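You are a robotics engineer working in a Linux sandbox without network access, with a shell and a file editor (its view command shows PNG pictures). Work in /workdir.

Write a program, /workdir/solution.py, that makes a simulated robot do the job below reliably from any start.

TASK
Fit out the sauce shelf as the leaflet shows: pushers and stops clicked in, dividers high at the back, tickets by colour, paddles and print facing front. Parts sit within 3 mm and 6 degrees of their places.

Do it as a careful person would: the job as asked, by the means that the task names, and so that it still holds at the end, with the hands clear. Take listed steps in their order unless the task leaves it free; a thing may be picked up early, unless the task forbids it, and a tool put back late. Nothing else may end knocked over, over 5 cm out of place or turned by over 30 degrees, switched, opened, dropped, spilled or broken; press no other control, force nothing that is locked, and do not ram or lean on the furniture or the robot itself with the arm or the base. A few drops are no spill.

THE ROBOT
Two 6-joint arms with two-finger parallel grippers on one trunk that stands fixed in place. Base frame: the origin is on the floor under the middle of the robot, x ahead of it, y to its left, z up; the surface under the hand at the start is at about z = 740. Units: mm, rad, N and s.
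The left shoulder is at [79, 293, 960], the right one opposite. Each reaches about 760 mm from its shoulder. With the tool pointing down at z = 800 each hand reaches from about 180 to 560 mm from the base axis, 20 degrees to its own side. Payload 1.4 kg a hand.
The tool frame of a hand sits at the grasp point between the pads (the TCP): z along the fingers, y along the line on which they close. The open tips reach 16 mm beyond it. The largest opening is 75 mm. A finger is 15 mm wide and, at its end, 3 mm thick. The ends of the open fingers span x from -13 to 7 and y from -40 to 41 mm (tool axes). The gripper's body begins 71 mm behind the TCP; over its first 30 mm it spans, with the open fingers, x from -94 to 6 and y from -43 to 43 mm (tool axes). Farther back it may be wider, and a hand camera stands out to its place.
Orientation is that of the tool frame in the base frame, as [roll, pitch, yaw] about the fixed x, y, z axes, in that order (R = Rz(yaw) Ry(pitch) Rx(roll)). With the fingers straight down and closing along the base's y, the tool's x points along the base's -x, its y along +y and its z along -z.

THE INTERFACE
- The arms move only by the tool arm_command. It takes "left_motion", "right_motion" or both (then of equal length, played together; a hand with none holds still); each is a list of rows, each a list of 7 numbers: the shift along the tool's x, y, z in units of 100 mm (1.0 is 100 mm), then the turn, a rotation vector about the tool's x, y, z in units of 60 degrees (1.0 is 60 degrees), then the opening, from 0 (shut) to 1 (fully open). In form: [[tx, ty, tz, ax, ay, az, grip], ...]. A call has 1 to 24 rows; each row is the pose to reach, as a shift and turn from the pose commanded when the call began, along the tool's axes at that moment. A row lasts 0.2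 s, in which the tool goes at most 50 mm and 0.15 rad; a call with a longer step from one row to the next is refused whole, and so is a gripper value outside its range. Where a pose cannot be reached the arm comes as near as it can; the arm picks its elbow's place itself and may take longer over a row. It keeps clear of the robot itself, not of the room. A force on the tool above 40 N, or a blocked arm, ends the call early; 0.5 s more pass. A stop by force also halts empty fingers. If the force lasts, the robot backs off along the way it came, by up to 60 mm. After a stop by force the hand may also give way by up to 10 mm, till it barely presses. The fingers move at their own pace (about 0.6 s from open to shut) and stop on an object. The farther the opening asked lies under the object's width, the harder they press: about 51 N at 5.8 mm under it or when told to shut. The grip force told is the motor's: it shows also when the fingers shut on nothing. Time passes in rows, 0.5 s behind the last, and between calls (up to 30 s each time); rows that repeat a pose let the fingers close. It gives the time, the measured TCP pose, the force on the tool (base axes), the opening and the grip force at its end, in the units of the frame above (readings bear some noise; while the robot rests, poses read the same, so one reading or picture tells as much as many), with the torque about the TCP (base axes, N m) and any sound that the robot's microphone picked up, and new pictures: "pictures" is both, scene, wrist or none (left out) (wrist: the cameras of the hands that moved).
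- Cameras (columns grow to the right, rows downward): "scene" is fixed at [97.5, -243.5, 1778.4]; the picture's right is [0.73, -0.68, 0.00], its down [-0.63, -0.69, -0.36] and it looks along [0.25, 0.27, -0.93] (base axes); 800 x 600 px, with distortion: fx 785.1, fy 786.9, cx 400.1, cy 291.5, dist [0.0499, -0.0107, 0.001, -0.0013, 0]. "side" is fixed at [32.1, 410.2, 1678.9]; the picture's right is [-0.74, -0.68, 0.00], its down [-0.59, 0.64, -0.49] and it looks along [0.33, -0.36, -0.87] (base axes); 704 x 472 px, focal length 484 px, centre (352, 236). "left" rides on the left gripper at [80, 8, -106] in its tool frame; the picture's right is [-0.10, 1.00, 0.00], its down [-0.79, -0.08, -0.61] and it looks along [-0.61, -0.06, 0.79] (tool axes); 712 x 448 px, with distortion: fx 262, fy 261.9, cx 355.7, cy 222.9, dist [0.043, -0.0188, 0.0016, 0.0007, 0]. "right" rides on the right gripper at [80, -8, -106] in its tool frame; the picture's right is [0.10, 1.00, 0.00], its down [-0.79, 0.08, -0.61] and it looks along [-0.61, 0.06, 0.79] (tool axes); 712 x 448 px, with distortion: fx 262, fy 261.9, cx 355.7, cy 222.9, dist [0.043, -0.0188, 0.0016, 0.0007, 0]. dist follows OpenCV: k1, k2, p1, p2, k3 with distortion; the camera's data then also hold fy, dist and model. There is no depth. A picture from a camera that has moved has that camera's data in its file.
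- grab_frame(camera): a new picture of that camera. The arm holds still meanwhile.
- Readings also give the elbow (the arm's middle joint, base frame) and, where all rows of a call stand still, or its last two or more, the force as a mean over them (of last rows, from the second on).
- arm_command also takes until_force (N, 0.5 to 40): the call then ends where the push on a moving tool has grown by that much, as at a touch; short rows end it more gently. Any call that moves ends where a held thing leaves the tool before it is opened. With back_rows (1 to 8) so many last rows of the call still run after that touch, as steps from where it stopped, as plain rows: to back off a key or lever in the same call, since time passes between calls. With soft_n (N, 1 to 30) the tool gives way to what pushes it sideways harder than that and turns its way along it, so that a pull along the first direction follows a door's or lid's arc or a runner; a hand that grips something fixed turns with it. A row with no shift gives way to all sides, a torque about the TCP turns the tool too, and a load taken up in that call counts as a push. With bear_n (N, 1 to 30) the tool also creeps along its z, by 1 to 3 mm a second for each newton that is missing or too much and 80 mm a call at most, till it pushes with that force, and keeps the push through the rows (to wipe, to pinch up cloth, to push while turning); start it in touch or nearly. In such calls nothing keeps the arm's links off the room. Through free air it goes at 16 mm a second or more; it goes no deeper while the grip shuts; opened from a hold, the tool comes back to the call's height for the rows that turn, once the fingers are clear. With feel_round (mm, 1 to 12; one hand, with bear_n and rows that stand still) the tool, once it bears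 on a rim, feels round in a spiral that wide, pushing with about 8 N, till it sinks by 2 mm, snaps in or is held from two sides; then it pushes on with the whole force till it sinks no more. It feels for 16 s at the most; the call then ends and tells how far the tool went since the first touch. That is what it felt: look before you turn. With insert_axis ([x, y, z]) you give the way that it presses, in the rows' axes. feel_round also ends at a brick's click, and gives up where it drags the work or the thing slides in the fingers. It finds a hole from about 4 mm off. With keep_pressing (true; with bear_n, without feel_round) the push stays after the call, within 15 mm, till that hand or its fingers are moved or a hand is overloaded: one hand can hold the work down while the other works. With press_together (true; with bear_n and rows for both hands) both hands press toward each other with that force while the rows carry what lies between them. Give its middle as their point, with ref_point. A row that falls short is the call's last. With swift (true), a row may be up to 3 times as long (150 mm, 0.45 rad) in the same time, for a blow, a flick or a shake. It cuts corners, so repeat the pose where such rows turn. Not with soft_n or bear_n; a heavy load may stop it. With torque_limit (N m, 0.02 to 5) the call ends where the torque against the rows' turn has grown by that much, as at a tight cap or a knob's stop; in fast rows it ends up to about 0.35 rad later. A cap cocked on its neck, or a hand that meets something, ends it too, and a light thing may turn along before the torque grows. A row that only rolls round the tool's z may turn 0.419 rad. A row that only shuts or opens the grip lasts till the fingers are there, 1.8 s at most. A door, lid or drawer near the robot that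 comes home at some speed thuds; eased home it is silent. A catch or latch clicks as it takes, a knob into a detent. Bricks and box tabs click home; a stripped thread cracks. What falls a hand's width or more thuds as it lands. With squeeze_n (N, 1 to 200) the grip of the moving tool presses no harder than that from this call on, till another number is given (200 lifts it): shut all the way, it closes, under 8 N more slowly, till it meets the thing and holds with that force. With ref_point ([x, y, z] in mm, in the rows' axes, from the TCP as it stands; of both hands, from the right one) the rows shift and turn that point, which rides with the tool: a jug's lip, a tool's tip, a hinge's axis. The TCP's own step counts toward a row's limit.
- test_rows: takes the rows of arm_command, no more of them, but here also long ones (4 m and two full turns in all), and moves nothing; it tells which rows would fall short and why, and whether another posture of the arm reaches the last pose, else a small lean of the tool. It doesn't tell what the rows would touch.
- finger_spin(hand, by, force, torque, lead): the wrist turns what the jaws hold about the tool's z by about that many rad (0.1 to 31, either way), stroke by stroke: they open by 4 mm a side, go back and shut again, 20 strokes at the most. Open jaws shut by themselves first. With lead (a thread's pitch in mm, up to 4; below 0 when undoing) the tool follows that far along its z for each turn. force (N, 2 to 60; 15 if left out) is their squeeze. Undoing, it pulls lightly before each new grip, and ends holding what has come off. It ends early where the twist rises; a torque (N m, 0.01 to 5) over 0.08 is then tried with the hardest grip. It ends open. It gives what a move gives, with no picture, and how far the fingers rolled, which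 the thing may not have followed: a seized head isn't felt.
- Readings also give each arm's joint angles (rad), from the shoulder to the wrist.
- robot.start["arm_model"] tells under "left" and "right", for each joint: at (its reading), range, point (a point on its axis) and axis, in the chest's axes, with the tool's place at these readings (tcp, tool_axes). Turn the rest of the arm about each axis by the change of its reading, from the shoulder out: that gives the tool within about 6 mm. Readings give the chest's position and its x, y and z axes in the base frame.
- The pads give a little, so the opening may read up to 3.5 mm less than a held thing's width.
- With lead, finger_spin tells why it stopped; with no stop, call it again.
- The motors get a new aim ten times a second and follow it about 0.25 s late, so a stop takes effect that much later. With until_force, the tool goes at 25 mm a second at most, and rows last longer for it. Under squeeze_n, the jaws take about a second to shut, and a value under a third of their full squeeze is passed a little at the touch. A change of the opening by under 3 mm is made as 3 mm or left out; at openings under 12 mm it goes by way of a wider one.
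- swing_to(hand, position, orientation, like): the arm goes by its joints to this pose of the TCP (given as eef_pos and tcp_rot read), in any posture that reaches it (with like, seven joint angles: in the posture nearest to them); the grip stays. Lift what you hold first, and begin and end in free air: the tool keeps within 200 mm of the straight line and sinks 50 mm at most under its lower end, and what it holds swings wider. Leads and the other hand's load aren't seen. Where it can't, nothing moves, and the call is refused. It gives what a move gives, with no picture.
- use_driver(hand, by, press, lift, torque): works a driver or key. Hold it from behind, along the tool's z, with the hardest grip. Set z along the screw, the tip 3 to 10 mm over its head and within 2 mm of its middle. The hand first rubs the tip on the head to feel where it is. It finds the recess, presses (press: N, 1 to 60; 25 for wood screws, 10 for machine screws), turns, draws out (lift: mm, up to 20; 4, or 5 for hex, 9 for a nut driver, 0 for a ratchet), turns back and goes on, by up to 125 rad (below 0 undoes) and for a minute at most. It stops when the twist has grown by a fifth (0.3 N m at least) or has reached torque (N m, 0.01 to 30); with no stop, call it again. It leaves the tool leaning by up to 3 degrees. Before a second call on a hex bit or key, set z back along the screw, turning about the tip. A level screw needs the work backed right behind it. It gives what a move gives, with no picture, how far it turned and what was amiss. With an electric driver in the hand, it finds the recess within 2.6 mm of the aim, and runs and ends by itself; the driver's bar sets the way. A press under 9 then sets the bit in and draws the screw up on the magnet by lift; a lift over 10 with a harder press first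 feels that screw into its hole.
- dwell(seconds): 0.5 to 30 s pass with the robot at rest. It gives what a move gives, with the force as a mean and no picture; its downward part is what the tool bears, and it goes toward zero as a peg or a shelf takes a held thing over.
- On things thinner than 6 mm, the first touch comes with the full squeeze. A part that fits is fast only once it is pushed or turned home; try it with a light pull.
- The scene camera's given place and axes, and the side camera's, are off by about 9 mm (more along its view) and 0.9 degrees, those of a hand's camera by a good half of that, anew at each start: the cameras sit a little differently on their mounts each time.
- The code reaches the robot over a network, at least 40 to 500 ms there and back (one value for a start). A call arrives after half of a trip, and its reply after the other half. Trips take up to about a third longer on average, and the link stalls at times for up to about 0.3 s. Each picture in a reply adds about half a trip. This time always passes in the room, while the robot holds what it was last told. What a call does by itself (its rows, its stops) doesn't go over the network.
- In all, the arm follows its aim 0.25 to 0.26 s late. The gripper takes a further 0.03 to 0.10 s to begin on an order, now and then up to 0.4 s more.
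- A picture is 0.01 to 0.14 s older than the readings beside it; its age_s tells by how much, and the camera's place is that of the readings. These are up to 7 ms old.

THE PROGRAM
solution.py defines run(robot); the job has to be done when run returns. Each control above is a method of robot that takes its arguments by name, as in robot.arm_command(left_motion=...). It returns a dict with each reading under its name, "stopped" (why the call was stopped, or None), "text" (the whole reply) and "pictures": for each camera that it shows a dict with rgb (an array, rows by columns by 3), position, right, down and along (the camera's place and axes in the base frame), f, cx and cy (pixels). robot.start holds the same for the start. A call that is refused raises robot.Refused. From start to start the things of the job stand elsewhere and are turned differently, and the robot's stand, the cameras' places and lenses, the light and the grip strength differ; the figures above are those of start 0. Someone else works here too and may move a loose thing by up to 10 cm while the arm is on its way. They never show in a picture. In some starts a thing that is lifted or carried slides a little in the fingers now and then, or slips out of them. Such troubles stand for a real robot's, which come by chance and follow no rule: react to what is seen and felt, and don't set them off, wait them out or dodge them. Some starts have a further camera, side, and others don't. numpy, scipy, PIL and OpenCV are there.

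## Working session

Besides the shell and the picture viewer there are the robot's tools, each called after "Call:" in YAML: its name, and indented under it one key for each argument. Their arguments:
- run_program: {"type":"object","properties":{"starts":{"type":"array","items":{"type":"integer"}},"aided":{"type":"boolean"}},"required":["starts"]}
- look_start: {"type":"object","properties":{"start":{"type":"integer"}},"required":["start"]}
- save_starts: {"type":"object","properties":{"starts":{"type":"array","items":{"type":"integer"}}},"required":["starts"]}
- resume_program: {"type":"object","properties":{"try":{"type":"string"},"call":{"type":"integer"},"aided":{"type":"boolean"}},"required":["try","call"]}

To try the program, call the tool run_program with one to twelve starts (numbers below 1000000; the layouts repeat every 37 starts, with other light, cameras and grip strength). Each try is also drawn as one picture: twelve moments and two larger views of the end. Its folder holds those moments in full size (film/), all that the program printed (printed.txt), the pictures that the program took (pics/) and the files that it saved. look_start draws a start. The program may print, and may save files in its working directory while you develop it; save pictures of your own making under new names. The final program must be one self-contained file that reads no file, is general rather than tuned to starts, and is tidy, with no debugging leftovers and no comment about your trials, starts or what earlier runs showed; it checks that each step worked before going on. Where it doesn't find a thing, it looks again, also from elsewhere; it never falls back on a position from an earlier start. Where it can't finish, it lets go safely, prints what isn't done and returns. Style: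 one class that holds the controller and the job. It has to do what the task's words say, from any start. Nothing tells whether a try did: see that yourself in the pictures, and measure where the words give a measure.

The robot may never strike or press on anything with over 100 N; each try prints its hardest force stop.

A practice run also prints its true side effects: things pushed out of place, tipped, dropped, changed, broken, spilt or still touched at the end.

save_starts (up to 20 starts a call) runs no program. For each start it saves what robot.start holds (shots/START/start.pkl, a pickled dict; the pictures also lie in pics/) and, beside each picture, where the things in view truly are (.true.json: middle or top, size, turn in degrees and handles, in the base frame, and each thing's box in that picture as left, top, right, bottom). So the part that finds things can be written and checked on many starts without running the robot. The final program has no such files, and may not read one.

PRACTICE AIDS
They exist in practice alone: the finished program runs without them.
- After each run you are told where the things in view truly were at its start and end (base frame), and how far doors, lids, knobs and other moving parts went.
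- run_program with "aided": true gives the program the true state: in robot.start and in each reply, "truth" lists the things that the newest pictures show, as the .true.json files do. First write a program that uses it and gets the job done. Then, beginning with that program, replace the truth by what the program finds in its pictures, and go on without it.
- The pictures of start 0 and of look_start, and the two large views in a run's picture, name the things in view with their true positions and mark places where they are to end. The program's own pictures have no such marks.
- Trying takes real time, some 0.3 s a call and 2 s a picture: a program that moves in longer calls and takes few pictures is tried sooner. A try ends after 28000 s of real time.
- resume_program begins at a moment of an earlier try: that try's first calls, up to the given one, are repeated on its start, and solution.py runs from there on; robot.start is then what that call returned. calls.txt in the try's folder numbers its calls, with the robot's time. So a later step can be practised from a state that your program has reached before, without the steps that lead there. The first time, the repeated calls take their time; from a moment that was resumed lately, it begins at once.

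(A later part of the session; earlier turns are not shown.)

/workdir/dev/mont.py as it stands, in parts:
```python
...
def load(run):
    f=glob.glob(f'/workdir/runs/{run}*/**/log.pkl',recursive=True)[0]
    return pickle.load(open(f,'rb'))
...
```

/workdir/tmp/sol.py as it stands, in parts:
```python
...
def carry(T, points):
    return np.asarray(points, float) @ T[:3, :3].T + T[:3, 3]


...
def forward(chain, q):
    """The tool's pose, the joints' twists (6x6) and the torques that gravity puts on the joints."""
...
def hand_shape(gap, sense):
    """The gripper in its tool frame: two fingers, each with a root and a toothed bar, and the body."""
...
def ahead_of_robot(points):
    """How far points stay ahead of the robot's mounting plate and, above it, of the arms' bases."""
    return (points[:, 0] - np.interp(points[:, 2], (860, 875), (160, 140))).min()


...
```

```bash
cd /workdir && sed -n 300,350p runs/054_start508/log.txt | cut -c1-260; echo; sed -n 690,800p runs/054_start515/log.txt | cut -c1-220
```

```text
[301] gauge [10.22  9.78] [-0.73 -0.07  0.66 -0.01 -0.04 -0.01]
[305]   fit rack0 OK  sh 0.99 n 98 blur 1.0 chi 1 [ 0.04  0.46 -0.28 -0.01  0.05  0.09]
[305]   fit rack1 OK  sh 1.00 n 31 blur 0.7 chi 0 [-0.12 -0.03 -0.12 -0.01  0.01  0.01]
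[305]   fit shelf0 OK  sh 0.98 n 933 blur 1.3 chi 1 [-0.14  0.36 -0.01 -0.01  0.05 -0.03]
[305]   fit stop2 OK  sh 0.99 n 107 blur 3.8 chi 1 [ 0.58  0.12 -0.6   0.02  0.15 -0.14]
[306] settle [-1.69  0.   -1.5 ] [-0.79  3.55 -2.69  6.12 -5.34 -1.43] [ 2.28 -1.45 -3.49  4.62 -1.53  2.31]
[307] settle [1.23 1.24 1.86] [-0.88 -5.46 -1.32 -0.14 -4.21 -0.13] [ 1.97 -3.91 -4.08  4.57 -3.43  2.25]
[308] settle [0.75 0.9  1.37] [ 2.62 -2.74  0.99 -1.42  3.56 -0.56] [ 2.97 -5.14 -3.65  4.44 -1.83  2.2 ]
[309] above [ 1.51  1.55 12.24  1.66  1.55 12.46]
[310] wiggle 4 [-1.5  -0.82 10.19 -1.32 -0.82 10.32] [0. 0. 0. 0.] [-0.3, -0.7, 1.9] None
[311] wiggle 4 [ 0.71  2.75  9.77  0.71  2.75 10.33] [0.15 0.08 0.13 0.08] [-0.6, -0.6, 4.5] None
[312] wiggle 4 [ 1.29  2.89  9.74  1.23  2.89 10.56] [ 0.08 -0.12  0.06 -0.12] [-1.4, -1.0, 2.7] None
[313] wiggle 4 [ 2.07  1.54  9.77  2.39  1.54 10.53] [-0.05 -0.32 -0.06 -0.32] [1.5, 1.0, 4.4] None
[314] wiggle 4 [ 2.14 -0.92 10.73  2.35 -0.92 10.86] [-0.25 -0.47 -0.26 -0.47] [2.5, 2.2, 3.0] None
[314] gauge [10.73 10.86] [-0.29 -0.03  0.26  0.   -0.01  0.  ]
[318]   fit rack0 OK  sh 1.00 n 97 blur 1.0 chi 0 [-0.3  -0.47 -0.05 -0.03  0.05 -0.05]
[318]   fit rack1 OK  sh 1.00 n 32 blur 0.6 chi 1 [ 0.48  0.13  0.56  0.04 -0.03 -0.04]
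[318]   fit shelf0 OK  sh 0.98 n 949 blur 1.3 chi 1 [-0.15 -0.26  0.08  0.02  0.05  0.04]
[318]   fit stop2 OK  sh 0.94 n 107 blur 3.8 chi 16 [-3.97  0.07 -1.78 -0.05 10.02 -0.05]
[319] settle [0.89 1.09 0.36] [ 2.93  5.7  -6.7   3.13  8.9   1.16] [ 3.82  1.32 -7.53  5.3   2.32  2.43]
[320] above [ 0.08 -0.9   8.36  0.37 -0.89  8.42]
[321] wiggle 7 [0.7  1.32 7.9  0.73 1.32 8.21] [0. 0. 0. 0.] [-0.2, -0.6, 4.0] None
[322] wiggle 7 [ 0.95 -0.26  7.64  1.24 -0.25  7.93] [-0.07 -0.13 -0.07 -0.13] [0.3, -2.2, 4.5] None
[323] wiggle 7 [0.91 1.04 7.84 1.02 1.04 8.11] [-0.17 -0.11 -0.2  -0.11] [-0.4, -2.4, 3.6] None
[324] wiggle 7 [1.15 0.4  7.79 1.43 0.4  7.9 ] [-0.26 -0.21 -0.3  -0.21] [-1.5, -0.7, 2.3] None
[325] wiggle 7 [1.8  2.1  5.32 1.86 2.1  5.48] [-0.37 -0.25 -0.44 -0.25] [3.5, 1.8, 3.7] None
[326] wiggle 7 [1.11 1.34 3.11 1.28 1.35 3.17] [-0.55 -0.45 -0.63 -0.45] [4.3, 2.2, 1.9] None
[327] wiggle 14 [-0.48  1.72  2.18 -0.46  1.72  2.26] [0. 0. 0. 0.] [-0.6, -2.0, 13.1] None
[328] wiggle 22 [0.23 1.39 2.01 0.43 1.39 2.32] [0. 0. 0. 0.] [-2.0, 0.6, 19.0] None
[329] stopped ['t: 460.5', "right hand out of reach, approached as far as the arm can: row 2 (row 2: the arm would meet the robot's body; short by 18.0 mm and 0.07 rad)", "right joints allow a turn about the tool's z of: [1.222, -2.967]"] [0.71 0.5  2.04 0.45 
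[330] MISHAP the right arm stopped short (out of reach)
[335] MARK 5
[340]   fit rack0 OK  sh 0.98 n 110 blur 1.3 chi 0 [-0.26 -0.3  -0.2  -0.08  0.1   0.03]
[340]   fit rack1 OK  sh 1.00 n 28 blur 0.7 chi 1 [ 0.3   0.21  0.75  0.06 -0.02 -0.03]
[340]   fit shelf0 OK  sh 0.97 n 936 blur 1.3 chi 1 [-0.49  0.08  0.11  0.02  0.09 -0.02]
[340]   fit stop2 OK  sh 0.93 n 108 blur 3.8 chi 28 [  2.3   -0.31   2.47  -0.03 -10.33   0.16]
[341] settle [ 0.94 -0.86 -0.03] [-3.61 -4.23  5.71 -6.94 -4.6  -0.23] [-0.18 -0.08 -2.35 -4.57  0.19 -1.27]
[342] above [ 1.6   1.34 11.1   1.5   1.33 11.01]
[343] wiggle 4 [ 0.88  2.93 10.88  0.7   2.93 11.2 ] [0. 0. 0. 0.] [3.1, 1.8, 4.2] None
[344] wiggle 4 [ 1.23  1.4  11.02  1.41  1.4  11.33] [-0.09 -0.2  -0.07 -0.2 ] [0.8, 1.0, 3.9] None
[345] wiggle 4 [ 1.09  2.44 10.94  0.96  2.44 11.28] [-0.21 -0.34 -0.21 -0.34] [-0.2, 1.0, 3.5] None
[346] wiggle 4 [0.25 0.33 9.79 0.36 0.33 9.81] [-0.32 -0.54 -0.31 -0.54] [2.2, 2.4, 2.0] None
[347] wiggle 4 [ 0.61 -0.03  9.16  0.75 -0.02  9.18] [-0.35 -0.57 -0.34 -0.57] [-0.5, -1.2, 3.7] None
[348] wiggle 4 [ 1.5  -0.47  6.53  1.8  -0.47  6.86] [-0.41 -0.57 -0.42 -0.57] [1.9, 1.9, 1.3] None
[349] wiggle 7 [ 1.15 -1.28  3.05  1.34 -1.28  3.2 ] [-0.56 -0.52 -0.6  -0.52] [3.3, 2.7, 2.4] None
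[350] wiggle 14 [ 0.38  1.05 -0.69  0.37  1.05 -0.25] [0. 0. 0. 0.] [3.5, 2.5, 9.2] snap
[350] in [ 0.38  1.05 -0.69  0.37  1.05 -0.25] [ 0.41 -0.01  0.01]
[355]   fit rack0 OK  sh 1.00 n 103 blur 1.2 chi 2 [-0.17 -1.17  0.3  -0.07  0.02 -0.09]
[355]   fit rack1 OK  sh 1.00 n 38 blur 0.7 chi 0 [ 0.54  0.08  0.46  0.04 -0.03 -0.05]
[355]   fit shelf0 OK  sh 0.96 n 1096 blur 1.3 chi 1 [-0.18 -0.57  0.02  0.01  0.02 -0.05]
[355]   fit stop2 OK  sh 0.95 n 94 blur 3.6 chi 3 [ 0.31  0.32 -1.43  0.14  2.31 -0.11]

[709] in [ 2.04  2.96 -2.43  1.33  2.94  0.85] [ 1.06 -0.74  0.23]
[714]   fit shelf0 OK  sh 0.73 n 426 blur 1.2 chi 8 [ 1.69 -0.33  0.87 -0.21 -0.19  0.04]
[714]   fit shelf0 OK  sh 0.72 n 425 blur 8.2 chi 1 [ 1.8  -0.17  0.93 -0.22 -0.17  0.06]
[714]   fit header0 OK  sh 0.92 n 67 blur 16.6 chi 6 [ 0.06  0.03 -2.47  0.77  0.48  0.69]
[714] sits header0 [ 0.77 -1.14 -2.45] [0.75 0.47 0.65]
[714] MARK 14
[720]   fit rack1 OK  sh 1.00 n 92 blur 1.5 chi 0 [-0.62 -0.36 -0.29 -0.02  0.08 -0.02]
[720]   fit rack0 OK  sh 1.00 n 107 blur 0.8 chi 2 [-1.14  0.02 -1.08  0.1   0.02 -0.12]
[720]   fit shelf0 OK  sh 0.86 n 1883 blur 0.4 chi 3 [ 0.09  0.41 -0.18 -0.01  0.05  0.04]
[720]   fit pusher0 OK  sh 0.92 n 96 blur 1.2 chi 3 [ 0.31 -0.26 -1.2  -0.29  0.41 -0.42]
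[720]   fit pusher1 OK  sh 1.00 n 48 blur 1.1 chi 1 [ 0.16  0.07 -1.37  0.44  0.49 -0.09]
[720]   fit pusher2 OK  sh 0.98 n 43 blur 2.2 chi 1 [ 0.28  0.23 -1.01 -0.19 -0.19  0.06]
[720]   fit stop0 OK  sh 0.96 n 77 blur 3.7 chi 1 [-0.03  0.04  0.65 -0.06 -0.04 -0.33]
[720]   fit stop1 OK  sh 0.96 n 67 blur 3.1 chi 0 [ 0.07  0.05 -0.05  0.29  0.18 -0.19]
[720]   fit stop2 OK  sh 0.85 n 56 blur 2.8 chi 1 [ 0.22 -0.01  1.42 -0.19 -0.36  0.05]
[720]   fit divider0 OK  sh 0.96 n 104 blur 1.6 chi 1 [ 0.01  0.02 -0.2   2.17 -0.09 -0.05]
[720]   fit divider1 OK  sh 0.75 n 124 blur 1.9 chi 1 [ 0.09 -0.01 -1.08  2.01  0.39 -0.16]
[720]   fit divider1 OK  sh 0.74 n 124 blur 4.4 chi 1 [ 0.36 -0.34 -1.68  2.51  0.37 -0.15]
[720]   fit divider2 OK  sh 0.73 n 151 blur 2.4 chi 1 [-0.24 -0.01  0.02  0.4  -0.33  0.19]
[720]   fit divider2 OK  sh 0.92 n 102 blur 5.5 chi 16 [-1.43 -1.53 -9.32  6.52  2.73 -1.81]
[720] SLID divider2 [-1.43 -1.53 -9.32  6.48  2.71 -1.81] 
[720]   fit divider3 OK  sh 1.00 n 160 blur 3.3 chi 2 [-0.05  0.3  -1.79  0.57  0.17  0.21]
[720]   fit ticket0 OK  sh 0.91 n 54 blur 3.1 chi 2 [ 0.05 -0.23 -0.15  0.79 -0.47  0.35]
[720]   fit ticket1 OK  sh 0.98 n 57 blur 2.6 chi 4 [-0.1  -0.16 -0.39  0.55 -0.38  0.72]
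[720]   fit ticket2 OK  sh 1.00 n 49 blur 2.2 chi 3 [-0.03 -0.08 -0.03  0.26 -0.1   0.66]
[720]   fit header0 OK  sh 0.81 n 183 blur 2.3 chi 0 [ 0.12  0.04  0.62 -0.19 -0.9   0.01]
[724]   fit rack0 OK  sh 1.00 n 124 blur 1.7 chi 1 [ 0.28  1.14 -0.42  0.12  0.01  0.1 ]
[724]   fit rack1 OK  sh 0.99 n 156 blur 1.0 chi 1 [-0.74 -0.09 -0.39 -0.05  0.01  0.08]
[724]   fit shelf0 OK  sh 0.87 n 1871 blur 0.3 chi 2 [-0.27 -0.09  0.1  -0.07  0.04  0.  ]
[724]   fit pusher0 OK  sh 0.97 n 36 blur 0.4 chi 1 [ 0.01 -0.01  0.16 -0.16 -0.42  0.02]
[724]   fit pusher1 OK  sh 0.92 n 48 blur 0.4 chi 1 [ 0.02  0.01  0.46 -0.54 -0.22 -0.07]
[724]   fit pusher2 OK  sh 0.91 n 88 blur 0.5 chi 4 [ 0.22  0.07  0.2   0.4   0.4  -0.04]
[724]   fit stop0 OK  sh 0.91 n 58 blur 0.4 chi 2 [-0.06 -0.25 -0.71 -0.11  0.29 -0.15]
[724]   fit stop1 OK  sh 0.97 n 63 blur 0.5 chi 1 [-0.08  0.02  0.1  -0.31 -0.07 -0.1 ]
[724]   fit stop2 OK  sh 0.97 n 75 blur 0.5 chi 2 [-0.08 -0.2  -0.55  0.14 -0.01 -0.1 ]
[724]   fit divider0 OK  sh 0.94 n 172 blur 1.1 chi 9 [-0.45 -0.21  0.78 -2.33 -0.05 -0.19]
[724]   fit divider1 OK  sh 0.79 n 152 blur 0.7 chi 15 [-0.07  0.02  1.45 -2.03 -0.15  0.03]
[724]   fit divider2 BAD sh 0.15 n 116 blur 1.3 chi 4 [ 0.69 -0.74  1.31 -1.46  0.35 -0.46]
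[724]   fit divider2 OK  sh 0.98 n 130 blur 4.2 chi 15 [-1.7   0.98  8.   -6.9  -4.13  0.1 ]
[724] SLID divider2 [-1.7   0.98  8.   -6.87 -4.11  0.1 ] 
[724]   fit divider3 OK  sh 0.97 n 102 blur 0.7 chi 8 [-0.73  0.23  1.69 -0.34  0.23 -0.11]
[724]   fit ticket0 OK  sh 0.86 n 37 blur 0.4 chi 1 [ 0.13  0.01  0.03 -0.07 -0.24 -0.25]
[724]   fit ticket1 OK  sh 1.00 n 57 blur 0.4 chi 5 [ 0.11  0.01 -0.05 -0.13 -0.16 -0.52]
[724]   fit ticket2 OK  sh 1.00 n 59 blur 0.5 chi 5 [ 0.14  0.03 -0.16 -0.09 -0.4  -0.51]
[724]   fit header0 OK  sh 0.91 n 183 blur 0.4 chi 1 [-0.08  0.05 -0.47  0.06  0.3   0.12]
[724] sits pusher0 [ 0.33  0.01 -0.94] [-0.44  0.02 -0.4 ]
[724] sits pusher1 [ 0.25  0.09 -0.91] [-0.06  0.27 -0.16]
[724] sits pusher2 [ 0.44  0.14 -0.84] [0.24 0.17 0.  ]
[724] sits stop0 [ 0.09 -0.1  -0.08] [-0.19  0.32 -0.49]
[724] sits stop1 [ 0.09  0.06 -0.02] [-0.02  0.17 -0.29]
[724] sits stop2 [ 0.1  -0.23  0.86] [-0.03 -0.33 -0.06]
[724] sits divider0 [-0.47 -0.18  0.58] [-0.11 -0.16 -0.22]
[724] sits divider1 [ 0.13 -0.04  0.26] [-0.    0.21 -0.15]
[724] sits divider2 [-2.49  0.05 -0.99] [-0.47 -1.25 -1.63]
[724] sits divider3 [-0.48  0.4  -0.2 ] [0.21 0.34 0.06]
[724] sits ticket0 [ 0.06 -0.28 -0.22] [ 0.66 -0.58  0.09]
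[724] sits ticket1 [-0.08 -0.22 -0.51] [ 0.41 -0.51  0.21]
[724] sits ticket2 [ 0.03 -0.09 -0.2 ] [ 0.16 -0.48  0.16]
[724] sits header0 [-0.77  0.27  0.2 ] [-0.12 -0.54  0.1 ]
[724] MISHAP a divider doesn't sit right
[730] MARK 13
[730] sits divider2 [-2.49  0.05 -0.99] [-0.47 -1.25 -1.63]
[730] move divider2 right cost 5.00 [ 5.9  0.  51.1] [ 0.5   0.   -0.87] to [ 0. 44. 11.] [1. 0. 0.] True
[734]   fit shelf0 OK  sh 0.85 n 1011 blur 1.7 chi 3 [-0.65  0.5   0.15  0.07  0.16  0.19]
[734]   fit rack1 OK  sh 1.00 n 72 blur 0.4 chi 1 [ 0.33 -0.12 -0.08  0.02 -0.04 -0.04]
[734]   fit divider2 OK  sh 0.97 n 134 blur 1.8 chi 12 [-0.6   0.16 -0.04  0.17  0.74  1.36]
[736] settle [ 0.   -1.79 -1.48] [-2.35 -0.72  5.95 -5.35 -3.91 -2.08] [-1.72 -5.28  4.44 -5.61 -0.02 -0.64]
[737] settle [ 1.32 -0.84  0.02] [-1.54  0.8   0.27 -3.35  0.15  1.62] [-2.41 -5.01  4.56 -7.11  0.02  0.07]
[738] settle [-0.25 -1.37  0.26] [-0.47 -0.65 -2.8   8.31  0.28 -0.62] [-2.61 -5.25  4.1  -3.35  0.05 -0.21]
[740]   fit shelf0 OK  sh 0.89 n 843 blur 1.4 chi 13 [ 0.64 -1.29 -0.04 -0.02  0.08 -0.06]
[740]   fit rack1 OK  sh 0.99 n 34 blur 0.4 chi 1 [ 0.24  0.03  0.24  0.04 -0.03 -0.03]
[740]   fit divider2 OK  sh 0.96 n 144 blur 0.6 chi 3 [-0.04 -0.15  0.1   0.05  0.08  0.19]
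[740] grasp divider [ 0.25 -2.88  0.33 -0.25  0.29 -0.21]
[741] settle [-0.18 -0.97  0.12] [-0.5  -0.48  0.33  2.71 -1.61 -0.57] [-2.86 -5.38  4.24 -2.13 -0.39 -0.49]
[744] wiggle 8 [-2.84  1.69 -0.86 -2.83  2.24 -0.04] [0. 0. 0. 0.] [-0.4, -0.1, 8.3] None
[746]   fit rack1 OK  sh 1.00 n 114 blur 1.6 chi 2 [-1.18 -0.88 -0.86 -0.04  0.15 -0.16]
[746]   fit shelf0 OK  sh 0.76 n 850 blur 0.4 chi 8 [-0.79  0.01 -0.82  0.06  0.1  -0.09]
[746]   fit divider2 OK  sh 0.79 n 104 blur 2.2 chi 3 [ 1.27 -0.15  2.1  -0.05 -0.06 -0.12]
[748]   fit rack1 OK  sh 0.99 n 35 blur 0.9 chi 3 [ 0.87  0.41  0.88  0.1  -0.13 -0.05]
[748]   fit shelf0 OK  sh 0.90 n 905 blur 0.8 chi 8 [-0.13  0.93  0.13  0.09  0.01  0.2 ]
[748]   fit divider2 OK  sh 1.00 n 84 blur 1.1 chi 0 [-0.01 -0.07 -0.05 -0.04  0.01 -0.11]
[748] in [-0.83  0.23  0.17 -0.83  0.45  1.48] [-0.17 -0.4   0.07]
[753]   fit rack1 OK  sh 1.00 n 62 blur 1.4 chi 12 [ 1.67 -1.35 -0.96 -0.11 -0.13 -0.19]
[753]   fit shelf0 OK  sh 0.84 n 1007 blur 0.7 chi 9 [-0.24 -0.33 -0.24  0.11  0.2  -0.09]
[753]   fit divider2 OK  sh 0.99 n 136 blur 5.5 chi 1 [-0.03  0.12 -0.88 -0.19  0.33 -0.2 ]
[753] sits divider2 [ 0.19  0.2  -0.93] [-0.19  0.33 -0.2 ]
[753] MARK 14
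[759]   fit rack1 OK  sh 1.00 n 103 blur 1.5 chi 1 [-0.3  -0.38  0.19  0.02  0.01 -0.04]
[759]   fit rack0 OK  sh 1.00 n 91 blur 0.8 chi 3 [-1.57 -0.   -1.38  0.13  0.03 -0.16]
[759]   fit shelf0 OK  sh 0.87 n 1857 blur 0.3 chi 2 [ 0.24  0.12 -0.32 -0.01  0.03 -0.02]
[759]   fit pusher0 OK  sh 0.87 n 92 blur 1.2 chi 1 [ 0.37 -0.04 -1.09  0.09  0.18 -0.18]
[759]   fit pusher1 OK  sh 1.00 n 30 blur 1.1 chi 2 [ 0.1   0.08 -1.57  0.6   0.25 -0.09]
[759]   fit pusher2 OK  sh 1.00 n 29 blur 1.6 chi 1 [ 0.25  0.22 -1.19 -0.17 -0.    0.03]
[759]   fit stop0 OK  sh 0.98 n 77 blur 3.5 chi 1 [-0.02  0.12  0.68 -0.1   0.02 -0.41]
[759]   fit stop1 OK  sh 0.96 n 64 blur 3.0 chi 1 [ 0.12  0.08 -0.24  0.53  0.25 -0.24]
[759]   fit stop2 OK  sh 0.84 n 54 blur 2.7 chi 1 [-0.1   0.02 -1.36  0.38  1.12  0.05]
[759]   fit divider0 OK  sh 0.97 n 100 blur 1.6 chi 1 [ 0.07  0.03 -0.17  2.32 -0.16 -0.1 ]
[759]   fit divider1 OK  sh 0.75 n 117 blur 1.9 chi 1 [-0.07 -0.08 -0.51  1.18  0.25 -0.28]
[759]   fit divider2 OK  sh 0.81 n 153 blur 2.4 chi 1 [-0.18  0.17  0.04  0.51 -0.38  0.28]
[759]   fit divider3 OK  sh 0.99 n 178 blur 3.2 chi 3 [ 0.03  0.54  0.58  0.29 -0.52  0.25]
[759]   fit ticket0 OK  sh 0.85 n 59 blur 3.0 chi 0 [ 0.06 -0.04 -0.02  0.2  -0.34  0.11]
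[759]   fit ticket1 OK  sh 0.95 n 57 blur 2.5 chi 2 [ 0.04 -0.09 -0.19  0.25 -0.49  0.62]
[759]   fit ticket2 OK  sh 0.96 n 51 blur 2.2 chi 3 [-0.19 -0.11 -0.03  0.5   0.05  0.64]
[759]   fit header0 OK  sh 0.91 n 179 blur 2.2 chi 0 [ 0.14 -0.02  0.25 -0.05 -0.79 -0.08]
[763]   fit rack0 OK  sh 1.00 n 126 blur 1.7 chi 1 [ 0.33  0.37 -0.4   0.07  0.01  0.03]
[763]   fit rack1 OK  sh 1.00 n 148 blur 0.7 chi 0 [-0.51 -0.08 -0.28 -0.03 -0.    0.06]
[763]   fit shelf0 OK  sh 0.87 n 1856 blur 0.2 chi 1 [-0.1  -0.16  0.05 -0.05  0.03 -0.01]
[763]   fit pusher0 OK  sh 0.95 n 38 blur 0.4 chi 0 [ 0.08 -0.02  0.13 -0.09 -0.24 -0.04]
[763]   fit pusher1 OK  sh 0.93 n 45 blur 0.4 chi 3 [ 0.16 -0.16  0.53 -0.65 -0.13  0.02]
[763]   fit pusher2 OK  sh 0.87 n 89 blur 0.6 chi 3 [ 0.28 -0.07  0.24  0.37  0.25  0.17]
[763]   fit stop0 OK  sh 0.86 n 55 blur 0.4 chi 1 [ 0.12  0.12  0.31  0.06 -0.31 -0.  ]
```

```bash
cd /workdir && export OMP_NUM_THREADS=1 && cat dev/wrap.py | head -80; grep -n "" runs/054_start508/calls.txt | sed -n 326,333p | cut -c1-900; ls runs/054_start508; grep -l "meet the robot" runs/*/log.txt
```

```text
# ======================================================= dev wrapper
import pickle, time, traceback, os
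np.set_printoptions(precision=2, suppress=True, linewidth=200)
def deg(v): return np.r_[v[:3], np.degrees(v[3:])]
class Spy:
    def __init__(s, robot): s.robot = robot; s.start = robot.start; s.Refused = robot.Refused; s.n = 0; s.last = robot.start; s.rt = 0
    def __getattr__(s, k):
        def call(**kw):
            s.n += 1; t = time.time(); s.last = getattr(s.robot, k)(**kw); s.rt += time.time() - t; return s.last
        return call
class Dev(ShelfFitter):
    log = []; lines = []; marks = []
    def say(s, *a): s.lines.append('[%d] ' % s.robot.n + ' '.join(('%.2f' % x if isinstance(x, float) else str(x)) for x in a))
    def label(s, t): return t.name + str([f is t for f in s.frames if f.name == t.name].index(True))
    def state(s):
        d = {k: v for k, v in s.__dict__.items() if k != 'robot'}; d['reading'] = {k: v for k, v in s.reading.items() if k != 'pictures'}
        forms = [f.shape for f in s.frames]
        for f in s.frames: f.shape = None
        whole, s.shelf.whole = s.shelf.whole, None
        b = pickle.dumps(d); s.shelf.whole = whole
        for f, x in zip(s.frames, forms): f.shape = x
        return b
    def snap(s, camera):
        v = super().snap(camera); v.n = s.robot.n; p = s.robot.last['pictures'][camera.name]
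        import zlib
        s.log.append(('snap', v.n, camera.name, {k: x for k, x in p.items() if k != 'rgb'}, zlib.compress(s.state(), 1))); return v
    def note(s, kind, *a):
        if kind == 'fit':
            view, thing, T, cov, fit, blur = a; found = fit.share >= .7
            s.say('  fit', s.label(thing), 'OK ' if found else 'BAD', 'sh %.2f n %d blur %.1f chi %.0f' % (fit.share, fit.count, blur, fit.step @ inv(cov) @ fit.step), deg(fit.step))
            if fit.count: s.log.append(('fit', view.n, s.label(thing), T @ step_pose(fit.step), fit.rim.points.astype(np.float32), fit.good, found))
        elif kind == 'try': a[3] > .55 and s.say('   try', s.label(a[0]), a[1][:3, 3], a[1][2, :3], float(a[2]), float(a[3]))
        elif kind == 'mark':
            s.say('MARK', *a); s.marks.append((s.robot.n, a, s.state()))
        else: s.say(kind, *a)
def restore(F, b):
    forms = [f.shape for f in F.frames]; F.__dict__.update(pickle.loads(b))
    for f, x in zip(F.frames, forms): f.shape = x; f.whole = None
    F.record(F.steps[0], F.steps[0].fitted)
RESUME = None
def run(robot):
    t0 = time.time(); spy = Spy(robot)
    if RESUME:
        import base64, zlib
        start, n, b = pickle.loads(zlib.decompress(base64.b64decode(RESUME))); now = spy.start; spy.start = start
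        F = Dev(spy); restore(F, b); spy.n = n
    else: F = Dev(spy)
    try: main(F)
    except Exception: F.say(traceback.format_exc()); print(traceback.format_exc()[-1500:])
    print('calls', spy.n, 'robot t', F.reading['t'], 'real %.0f in calls %.0f' % (time.time() - t0, spy.rt))
    st = dict(spy.start); st['pictures'] = {c: {k: x for k, x in p.items() if k != 'rgb'} for c, p in st['pictures'].items()}
    pickle.dump(dict(start=st, log=F.log, marks=F.marks), open('log.pkl', 'wb')); open('log.txt', 'w').write('\n'.join(F.lines) + '\n')
326:326 456.0 s arm_command
327:327 457.7 s arm_command
328:328 459.4 s arm_command
329:329 460.5 s arm_command
330:330 461.4 s swing_to
331:331 462.6 s arm_command
332:332 464.1 s arm_command
333:333 465.1 s arm_command
calls.txt
film
film.png
log.pkl
log.txt
pics
printed.txt
solution.py
runs/018_start0/log.txt
runs/026_start2/log.txt
runs/029_start105/log.txt
runs/030_start11/log.txt
runs/030_start112/log.txt
runs/030_start118/log.txt
runs/030_start2/log.txt
runs/030_start4/log.txt
runs/033_start107/log.txt
runs/035_start11/log.txt
runs/035_start2/log.txt
runs/035_start43/log.txt
runs/035_start45/log.txt
runs/042_start300/log.txt
runs/046_start326/log.txt
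runs/053_start494/log.txt
runs/054_start508/log.txt
```

```bash
cd /workdir && export OMP_NUM_THREADS=1 && grep -h "meet the robot" runs/042_start300/log.txt runs/046_start326/log.txt runs/053_start494/log.txt runs/054_start508/log.txt runs/035*/log.txt | cut -c1-330; cat > tmp/cr.py <<'E'
import sys,pickle,zlib,numpy as np,re
sys.path.insert(0,'tmp')
import sol
from sol import *
np.set_printoptions(precision=1,suppress=True,linewidth=200)
for run in ['042_start300','046_start326','053_start494','054_start508']:
    L=pickle.load(open(f'runs/{run}/log.pkl','rb'))
    for line in open(f'runs/{run}/log.txt'):
        if 'meet the robot' in line:
            n=int(line[1:line.index(']')]); side='left' if 'left hand out' in line else 'right'
            q=np.array([float(x) for x in line[line.rindex('[')+1:line.rindex(']')].split()])
            snap=[e for e in L['log'] if e[0]=='snap' and e[1]<=n][-1]
            st=pickle.loads(zlib.decompress(snap[4])); arm=st[side]
            T=forward(arm.chain,q)[0]
            form=hand_shape(60.,arm.sense)
            c=carry(T,np.vstack([form.corners,arm.housing.corners]))
            k=np.argsort(c[:,0]-np.interp(c[:,2],(860,875),(160,140)))[:3]
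            print(run,n,side,'tcp',T[:3,3],'z',T[:3,2].round(2),'y',T[:3,1].round(2),'ahead',ahead_of_robot(c).round(1),c[k].ravel(), 'cam', carry(T,arm.housing.centre))
E
python tmp/cr.py
```

```text
[96] stopped ['t: 158.1', "right hand out of reach, approached as far as the arm can: row 1 (row 1: the arm would meet the robot's body; short by 8.0 mm and 0.035 rad)", "right joints allow a turn about the tool's z of: [1.571, -2.618]"] [0.53 0.52 2.14 0.36 0.24 0.46]
[274] stopped ['t: 514.4', "left hand out of reach, approached as far as the arm can: row 3 (row 3: the arm would meet the robot's body; short by 14.0 mm and 0.052 rad)", "left joints allow a turn about the tool's z of: [2.443, -1.396]"] [-0.72  0.67  1.82  0.73 -0.17 -0.68]
[343] stopped ['t: 489.4', "right hand out of reach, approached as far as the arm can: row 1 (row 1: the arm would meet the robot's body; short by 20.0 mm and 0.07 rad)", "right joints allow a turn about the tool's z of: [1.047, -3.142]"] [0.9  0.77 1.69 0.74 0.34 0.88]
[376] stopped ['t: 531.5', "right hand out of reach, approached as far as the arm can: row 3 (row 3: the arm would meet the robot's body; short by 9.0 mm and 0.035 rad)", "right joints allow a turn about the tool's z of: [1.047, -3.142]"] [0.87 0.8  1.6  0.81 0.3  0.86]
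[329] stopped ['t: 460.5', "right hand out of reach, approached as far as the arm can: row 2 (row 2: the arm would meet the robot's body; short by 18.0 mm and 0.07 rad)", "right joints allow a turn about the tool's z of: [1.222, -2.967]"] [0.71 0.5  2.04 0.45 0.34 0.73]
[315] stopped ['t: 517.3', "right hand out of reach, approached as far as the arm can: row 2 (row 2: the arm would meet the robot's body; short by 10.0 mm and 0.035 rad)", "right joints allow a turn about the tool's z of: [1.745, -2.618]"] [0.5  0.25 2.36 0.11 0.25 0.37]
[510] stopped ['t: 842.9', "right hand out of reach, approached as far as the arm can: row 3 (row 3: the arm would meet the robot's body; short by 10.0 mm and 0.035 rad)", "right joints allow a turn about the tool's z of: [1.222, -2.967]"] [0.92 0.58 1.71 0.59 0.35 0.83]
[565] stopped ['t: 940.1', "right hand out of reach, approached as far as the arm can: row 1 (row 1: the arm would meet the robot's body; short by 8.0 mm and 0.035 rad)", "right joints allow a turn about the tool's z of: [1.396, -2.967]"] [0.81 0.33 2.12 0.24 0.41 0.68]
[581] stopped ['t: 963.8', "right hand out of reach, approached as far as the arm can: row 2 (row 2: the arm would meet the robot's body; short by 4.0 mm and 0.017 rad)", "right joints allow a turn about the tool's z of: [1.396, -2.967]"] [0.81 0.32 2.12 0.24 0.41 0.68]
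[634] stopped ['t: 1045.3', "right hand out of reach, approached as far as the arm can: row 2 (row 2: the arm would meet the robot's body; short by 8.0 mm and 0.035 rad)", "right joints allow a turn about the tool's z of: [1.396, -2.967]"] [0.8  0.32 2.1  0.3  0.4  0.67]
[651] stopped ['t: 1070.6', "right hand out of reach, approached as far as the arm can: row 2 (row 2: the arm would meet the robot's body; short by 3.0 mm and 0.017 rad)", "right joints allow a turn about the tool's z of: [1.396, -2.793]"] [0.79 0.32 2.1  0.29 0.41 0.67]
[706] stopped ['t: 1154.1', "right hand out of reach, approached as far as the arm can: row 1 (row 1: the arm would meet the robot's body; short by 7.0 mm and 0.017 rad)", "right joints allow a turn about the tool's z of: [1.396, -2.793]"] [0.76 0.35 2.06 0.36 0.33 0.66]
[724] stopped ['t: 1181.0', "right hand out of reach, approached as far as the arm can: row 2 (row 2: the arm would meet the robot's body; short by 5.0 mm and 0.017 rad)", "right joints allow a turn about the tool's z of: [1.396, -2.967]"] [0.77 0.37 2.06 0.36 0.3  0.67]
[789] stopped ['t: 1282.2', "right hand out of reach, approached as far as the arm can: row 4 (row 4: the arm would meet the robot's body; short by 12.0 mm and 0.035 rad)", "right joints allow a turn about the tool's z of: [1.396, -2.793]"] [0.8  0.32 2.13 0.28 0.43 0.66]
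[464] stopped ['t: 766.8', "right hand out of reach, approached as far as the arm can: row 1 (row 1: the arm would meet the robot's body; short by 16.0 mm and 0.035 rad)", "right joints allow a turn about the tool's z of: [0.873, -0.524]"] [1.16 1.24 0.58 1.17 0.52 1.13]
[475] stopped ['t: 823.7', "right hand out of reach, approached as far as the arm can: row 2 (row 2: the arm would meet the robot's body; short by 13.0 mm and 0.052 rad)", "right joints allow a turn about the tool's z of: [0.873, -3.142]"] [1.04 0.93 1.09 1.05 0.25 1.03]
[497] stopped ['t: 853.7', "right hand out of reach, approached as far as the arm can: row 2 (row 2: the arm would meet the robot's body; short by 6.0 mm and 0.017 rad)", "right joints allow a turn about the tool's z of: [0.873, -3.142]"] [1.04 0.93 1.1  1.04 0.25 1.03]
[521] stopped ['t: 887.1', "right hand out of reach, approached as far as the arm can: row 5 (row 5: the arm would meet the robot's body; short by 17.0 mm and 0.07 rad)", "right joints allow a turn about the tool's z of: [0.873, -3.142]"] [1.04 0.92 1.1  1.04 0.25 1.02]
[545] stopped ['t: 919.4', "right hand out of reach, approached as far as the arm can: row 1 (row 1: the arm would meet the robot's body; short by 5.0 mm and 0.017 rad)", "right joints allow a turn about the tool's z of: [0.873, -3.142]"] [1.04 0.93 1.1  1.04 0.24 1.02]
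[568] stopped ['t: 951.4', "right hand out of reach, approached as far as the arm can: row 3 (row 3: the arm would meet the robot's body; short by 13.0 mm and 0.052 rad)", "right joints allow a turn about the tool's z of: [0.873, -3.142]"] [1.04 0.92 1.1  1.04 0.25 1.02]
[594] stopped ['t: 987.0', "right hand out of reach, approached as far as the arm can: row 3 (row 3: the arm would meet the robot's body; short by 9.0 mm and 0.035 rad)", "right joints allow a turn about the tool's z of: [0.873, -3.142]"] [1.04 0.92 1.09 1.05 0.24 1.02]
[615] stopped ['t: 1016.9', "right hand out of reach, approached as far as the arm can: row 3 (row 3: the arm would meet the robot's body; short by 14.0 mm and 0.052 rad)", "right joints allow a turn about the tool's z of: [0.873, -3.142]"] [1.04 0.92 1.1  1.05 0.25 1.02]
[640] stopped ['t: 1052.0', "right hand out of reach, approached as far as the arm can: row 4 (row 4: the arm would meet the robot's body; short by 19.0 mm and 0.07 rad)", "right joints allow a turn about the tool's z of: [0.873, -3.142]"] [1.04 0.93 1.1  1.04 0.24 1.02]
[664] stopped ['t: 1085.3', "right hand out of reach, approached as far as the arm can: row 3 (row 3: the arm would meet the robot's body; short by 15.0 mm and 0.052 rad)", "right joints allow a turn about the tool's z of: [0.873, -3.142]"] [1.04 0.92 1.09 1.05 0.25 1.02]
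[211] stopped ['t: 338.6', "right hand out of reach, approached as far as the arm can: row 1 (row 1: the arm would meet the robot's body; short by 16.0 mm and 0.052 rad)", "right joints allow a turn about the tool's z of: [1.047, -3.142]"] [0.86 0.66 1.7  0.76 0.17 0.9 ]
[509] stopped ['t: 744.8', "right hand out of reach, approached as far as the arm can: row 1 (row 1: the arm would meet the robot's body; short by 19.0 mm and 0.035 rad)", "right joints allow a turn about the tool's z of: [1.047, -3.142]"] [0.84 0.7  1.7  0.81 0.14 0.88]
042_start300 96 right tcp [ 293.  -187.2  722.3] z [ 0.2 -0.1 -1. ] y [-0.   1.  -0.2] ahead 3.5 [ 163.5 -161.   824.7  165.2 -204.4  831.6  172.4 -166.8  786.1] cam [ 188.3 -184.2  813.1]Traceback (most recent call last):
  File "/workdir/tmp/cr.py", line 7, in <module>
    L=pickle.load(open(f'runs/{run}/log.pkl','rb'))
                  ~~~~^^^^^^^^^^^^^^^^^^^^^^^^^^^^
FileNotFoundError: [Errno 2] No such file or directory: 'runs/046_start326/log.pkl'
```

```bash
cd /workdir && export OMP_NUM_THREADS=1 && sed -i "s/'046_start326',//" tmp/cr.py && python tmp/cr.py
```

```text
042_start300 96 right tcp [ 293.  -187.2  722.3] z [ 0.2 -0.1 -1. ] y [-0.   1.  -0.2] ahead 3.5 [ 163.5 -161.   824.7  165.2 -204.4  831.6  172.4 -166.8  786.1] cam [ 188.3 -184.2  813.1]
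053_start494 343 right tcp [277.6 -63.5 713.6] z [ 0.2 -0.2 -0.9] y [ 0.   1.  -0.3] ahead -11.6 [148.4 -65.3 822.3 148.5 -22.7 810.9 157.5 -75.3 784.6] cam [172.5 -47.8 802.2]
053_start494 376 right tcp [288.9 -55.5 717.7] z [ 0.2 -0.2 -0.9] y [ 0.   1.  -0.2] ahead 4.4 [164.4 -57.  831.7 164.5 -14.3 821.  171.7 -66.6 793.6] cam [187.8 -39.6 810.9]
054_start508 329 right tcp [ 300.8 -129.9  741. ] z [ 0.3 -0.2 -0.9] y [ 0.1  1.  -0.1] ahead -0.4 [ 159.6 -136.5  833.5  162.7  -93.1  827.1  172.6 -142.9  796.2] cam [ 186.5 -118.3  818.3]
```

View /workdir/runs/053_start481/film.png

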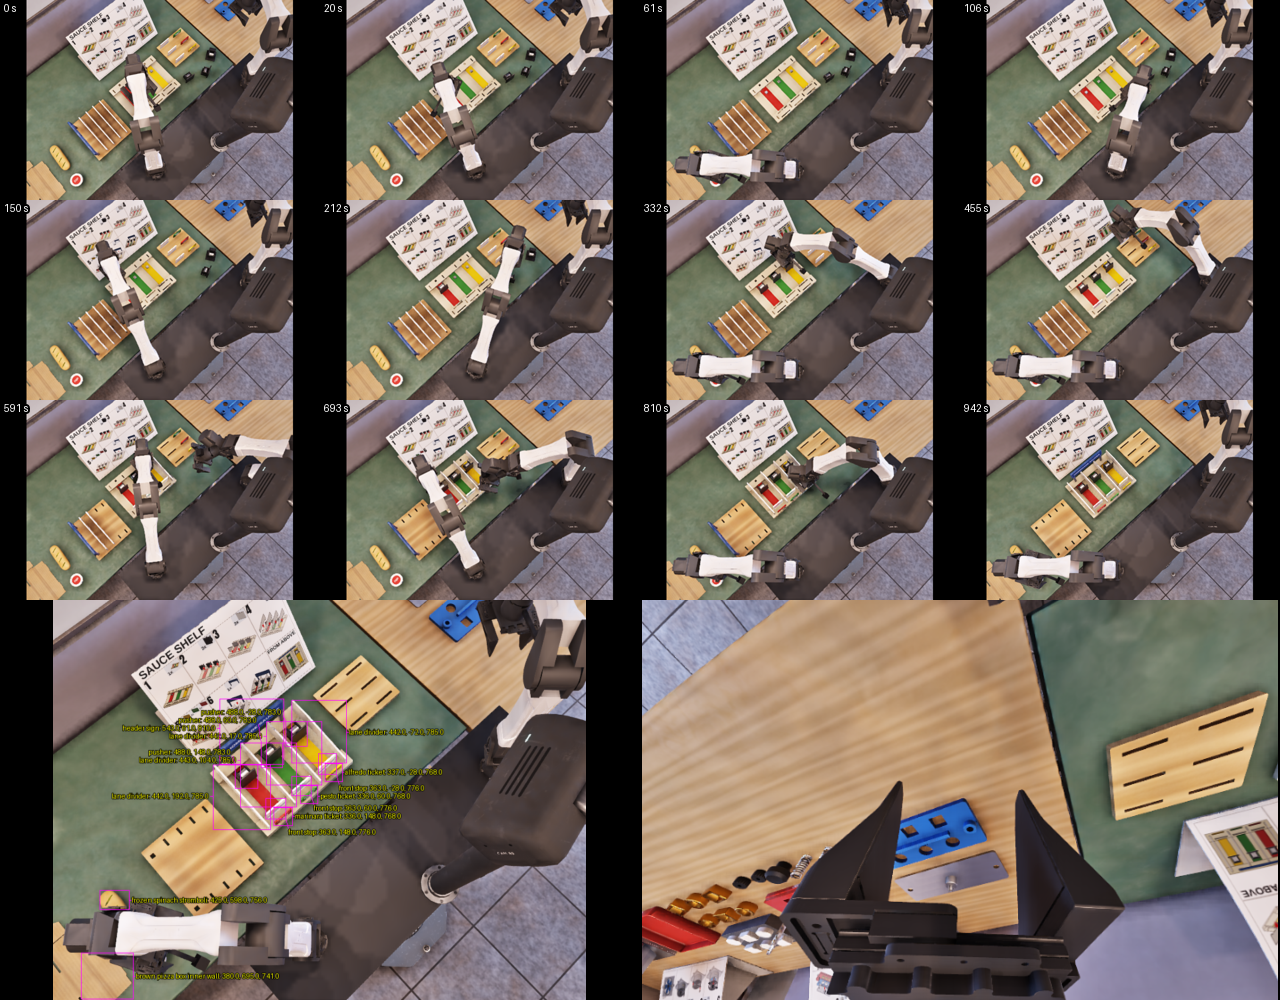

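```bash
cd /workdir && ls runs/054_start515/film; cat dev/build.py; sed -n 100,150p runs/054_start515/log.txt | cut -c1-200
```

```text
00_0s.png
01_20s.png
02_65s.png
03_109s.png
04_156s.png
05_265s.png
06_369s.png
07_565s.png
08_662s.png
09_775s.png
10_956s.png
11_1109s.png
"""build.py [final | tail.py ...] -> solution.py ; always writes tmp/sol.py (importable, with DEV lines)"""
import sys,glob,re
body=''.join(open(f).read() for f in sorted(glob.glob('/workdir/src/[a-z]_*.py')))
open('/workdir/tmp/sol.py','w').write(body)
if sys.argv[1:]==['final']:
    open('/workdir/solution.py','w').write(''.join(l for l in body.splitlines(True) if '# DEV' not in l))
elif sys.argv[1:]:
    open('/workdir/solution.py','w').write(body+''.join(open(f).read() if f.endswith('.py') else f+'\n' for f in ['/workdir/dev/wrap.py']+sys.argv[1:]))
[88] MARK 0
[88] move pusher0 right cost 7.66 [-23.42   0.    49.62] [ 0.38  0.   -0.92] to [48. 88. 14.] [1. 0. 0.] True
[93]   fit rack0 OK  sh 1.00 n 84 blur 1.4 chi 1 [ 0.42 -0.84  0.47 -0.05 -0.07 -0.1 ]
[93]   fit shelf0 OK  sh 0.88 n 675 blur 0.6 chi 2 [-0.39  0.03  0.46  0.05 -0.    0.01]
[93]   fit rack1 OK  sh 0.81 n 80 blur 0.2 chi 0 [-0.02 -0.   -0.05 -0.   -0.    0.02]
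[93]   fit pusher0 OK  sh 0.98 n 166 blur 5.1 chi 1 [ 2.4  -0.2  -0.16  0.   -0.01  0.  ]
[95] settle [ 1.29 -0.29  1.32] [ 0.48 -1.04 -7.15  7.07  0.15 -3.27] [-0.12 -4.83 -1.89 -0.8  -2.31 -1.47]
[97]   fit rack0 OK  sh 1.00 n 48 blur 0.9 chi 7 [ 0.69  1.08  0.86  0.02 -0.12  0.19]
[97]   fit shelf0 OK  sh 0.87 n 577 blur 0.5 chi 1 [-0.22 -0.03 -0.1  -0.04  0.04 -0.01]
[97]   fit rack1 OK  sh 0.94 n 64 blur 0.2 chi 0 [ 0.08  0.   -0.12  0.    0.01 -0.  ]
[97]   fit pusher0 OK  sh 0.99 n 142 blur 0.5 chi 3 [ 0.24  0.28  0.03 -0.02  0.01 -0.03]
[97] grasp pusher [ 1.6  -0.7   1.92 -0.16 -0.07  0.37]
[98] settle [-0.32  0.2  -0.02] [-0.64  1.06 -0.33  1.8   1.59  1.48] [-0.4  -4.37 -2.05  0.01 -1.68 -0.83]
[103]   fit rack0 OK  sh 1.00 n 55 blur 1.0 chi 2 [-0.41 -0.7  -0.48 -0.04  0.09 -0.1 ]
[103]   fit shelf0 OK  sh 0.90 n 730 blur 0.5 chi 1 [-0.09 -0.1  -0.27 -0.02 -0.03  0.01]
[103]   fit rack1 OK  sh 0.85 n 97 blur 0.2 chi 0 [ 0.04 -0.02  0.02 -0.   -0.02  0.01]
[103]   fit pusher0 OK  sh 0.97 n 106 blur 2.3 chi 10 [ 2.32  0.24  1.04  0.36 -0.01 -0.22]
[103] held pusher [ 0.4   0.22 -0.93  0.33  0.11 -0.19] 51.10
[106] stopped ['t: 182.0', "right joints allow a turn about the tool's z of: [1.396, -2.618]", 'stopped in row 2 (right hand): the held thing left the tool; the commanded pose is now the measured one'
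[108] MISHAP the right arm stopped short (stopped in row 2 (right hand): the held thing left the tool; the commanded pose is now the measured one)
[114] MARK 0
[118]   fit shelf0 OK  sh 0.88 n 1013 blur 2.0 chi 1 [ 0.46  0.32 -0.56  0.06 -0.01  0.05]
[118]   fit rack1 OK  sh 1.00 n 71 blur 0.3 chi 1 [-0.01  0.18  0.3   0.06  0.03 -0.03]
[118]   fit rack0 OK  sh 1.00 n 76 blur 0.2 chi 0 [-0.11 -0.05 -0.05  0.01  0.03 -0.01]
[118]   fit pusher0 BAD sh 0.43 n 54 blur 3.6 chi 6 [ 0.83 -3.28  2.75  1.98  3.52 -4.26]
[118]   fit pusher0 BAD sh 0.46 n 52 blur 6.8 chi 4 [ 1.46 -5.26  2.82  0.88  3.29 -7.59]
[121]   fit shelf0 OK  sh 0.95 n 569 blur 1.8 chi 1 [-0.13 -0.12  0.14 -0.04  0.07  0.04]
[121]   fit rack1 OK  sh 1.00 n 122 blur 0.5 chi 0 [ 0.08 -0.05 -0.09 -0.    0.01 -0.03]
[121]   fit pusher0 BAD sh 0.45 n 93 blur 4.2 chi 29 [  4.68  -0.48  -1.62  -4.14   3.34 -14.73]
[121]   fit pusher0 BAD sh 0.48 n 90 blur 7.5 chi 11 [ 7.14 -2.34  4.7   4.23 -6.36  6.28]
[124]   fit shelf0 OK  sh 0.91 n 692 blur 1.4 chi 1 [-0.06  0.36 -0.02 -0.   -0.03  0.01]
[124]   fit rack1 OK  sh 1.00 n 57 blur 0.2 chi 0 [ 0.12 -0.03 -0.04 -0.   -0.01 -0.01]
[124]   fit pusher0 BAD sh 0.47 n 57 blur 3.6 chi 5 [-6.09 -0.33 -3.16 -1.59 -1.45  1.7 ]
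[124]   fit pusher0 BAD sh 0.49 n 61 blur 6.8 chi 5 [-0.52 -7.22  1.51 -4.17 -1.82 -6.03]
[124]    try pusher0 [483.31  -7.67 774.67] [1.   0.01 0.  ] 0.57 0.94
[124]   fit pusher0 OK  sh 0.98 n 91 blur 2.5 chi 2 [-1.05 -0.35  0.24 -0.49 -0.3  -2.27]
[124] move pusher0 right cost 15.72 [ 3.45  0.   40.21] [-0.61  0.   -0.79] to [-18.67  82.24  14.  ] [ 0.5  -0.87  0.  ] False
[128]   fit shelf0 OK  sh 0.94 n 304 blur 1.8 chi 1 [-0.22 -0.15  0.26 -0.11  0.08  0.04]
[128]   fit rack1 OK  sh 1.00 n 42 blur 0.4 chi 1 [-0.08  0.1   0.1  -0.    0.04 -0.  ]
[128]   fit pusher0 BAD sh 0.53 n 150 blur 2.2 chi 24 [-0.44  0.49  0.2   0.41  1.2   1.87]
[128]   fit pusher0 OK  sh 1.00 n 155 blur 13.3 chi 27 [ 1.75  0.47 -0.94  0.45  0.39  2.62]
[128] SLID pusher0 [ 1.75  0.47 -0.94  0.45  0.38  2.61] 
[130] settle [-1.28  0.43 -0.17] [ 1.54 -1.38  1.06  2.37  2.08  1.72] [ 1.26 -3.37  1.19 -3.87  0.7   0.37]
[132]   fit shelf0 OK  sh 0.85 n 433 blur 1.9 chi 2 [ 0.06 -0.03  0.17  0.01  0.09 -0.04]
[132]   fit rack1 OK  sh 0.94 n 36 blur 0.4 chi 0 [-0.07  0.02 -0.12 -0.01  0.05  0.01]
[132]   fit pusher0 OK  sh 1.00 n 96 blur 2.2 chi 14 [ 1.46 -0.1  -0.4  -0.09 -0.01  0.83]
[132] grasp pusher [ 1.32  0.29  0.87 -0.07  0.05  0.91]
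[137]   fit shelf0 OK  sh 0.93 n 375 blur 1.2 chi 5 [-0.32  0.58 -0.34 -0.04 -0.05 -0.02]
[137]   fit rack1 OK  sh 1.00 n 49 blur 0.4 chi 0 [ 0.08 -0.01  0.08  0.   -0.   -0.02]
[137]   fit pusher0 OK  sh 0.99 n 101 blur 2.4 chi 5 [-0.02 -0.12  0.33 -0.06  0.27  0.64]
[137] held pusher [ 0.87 -0.11  1.54 -0.07  0.44  0.58] 33.20
```

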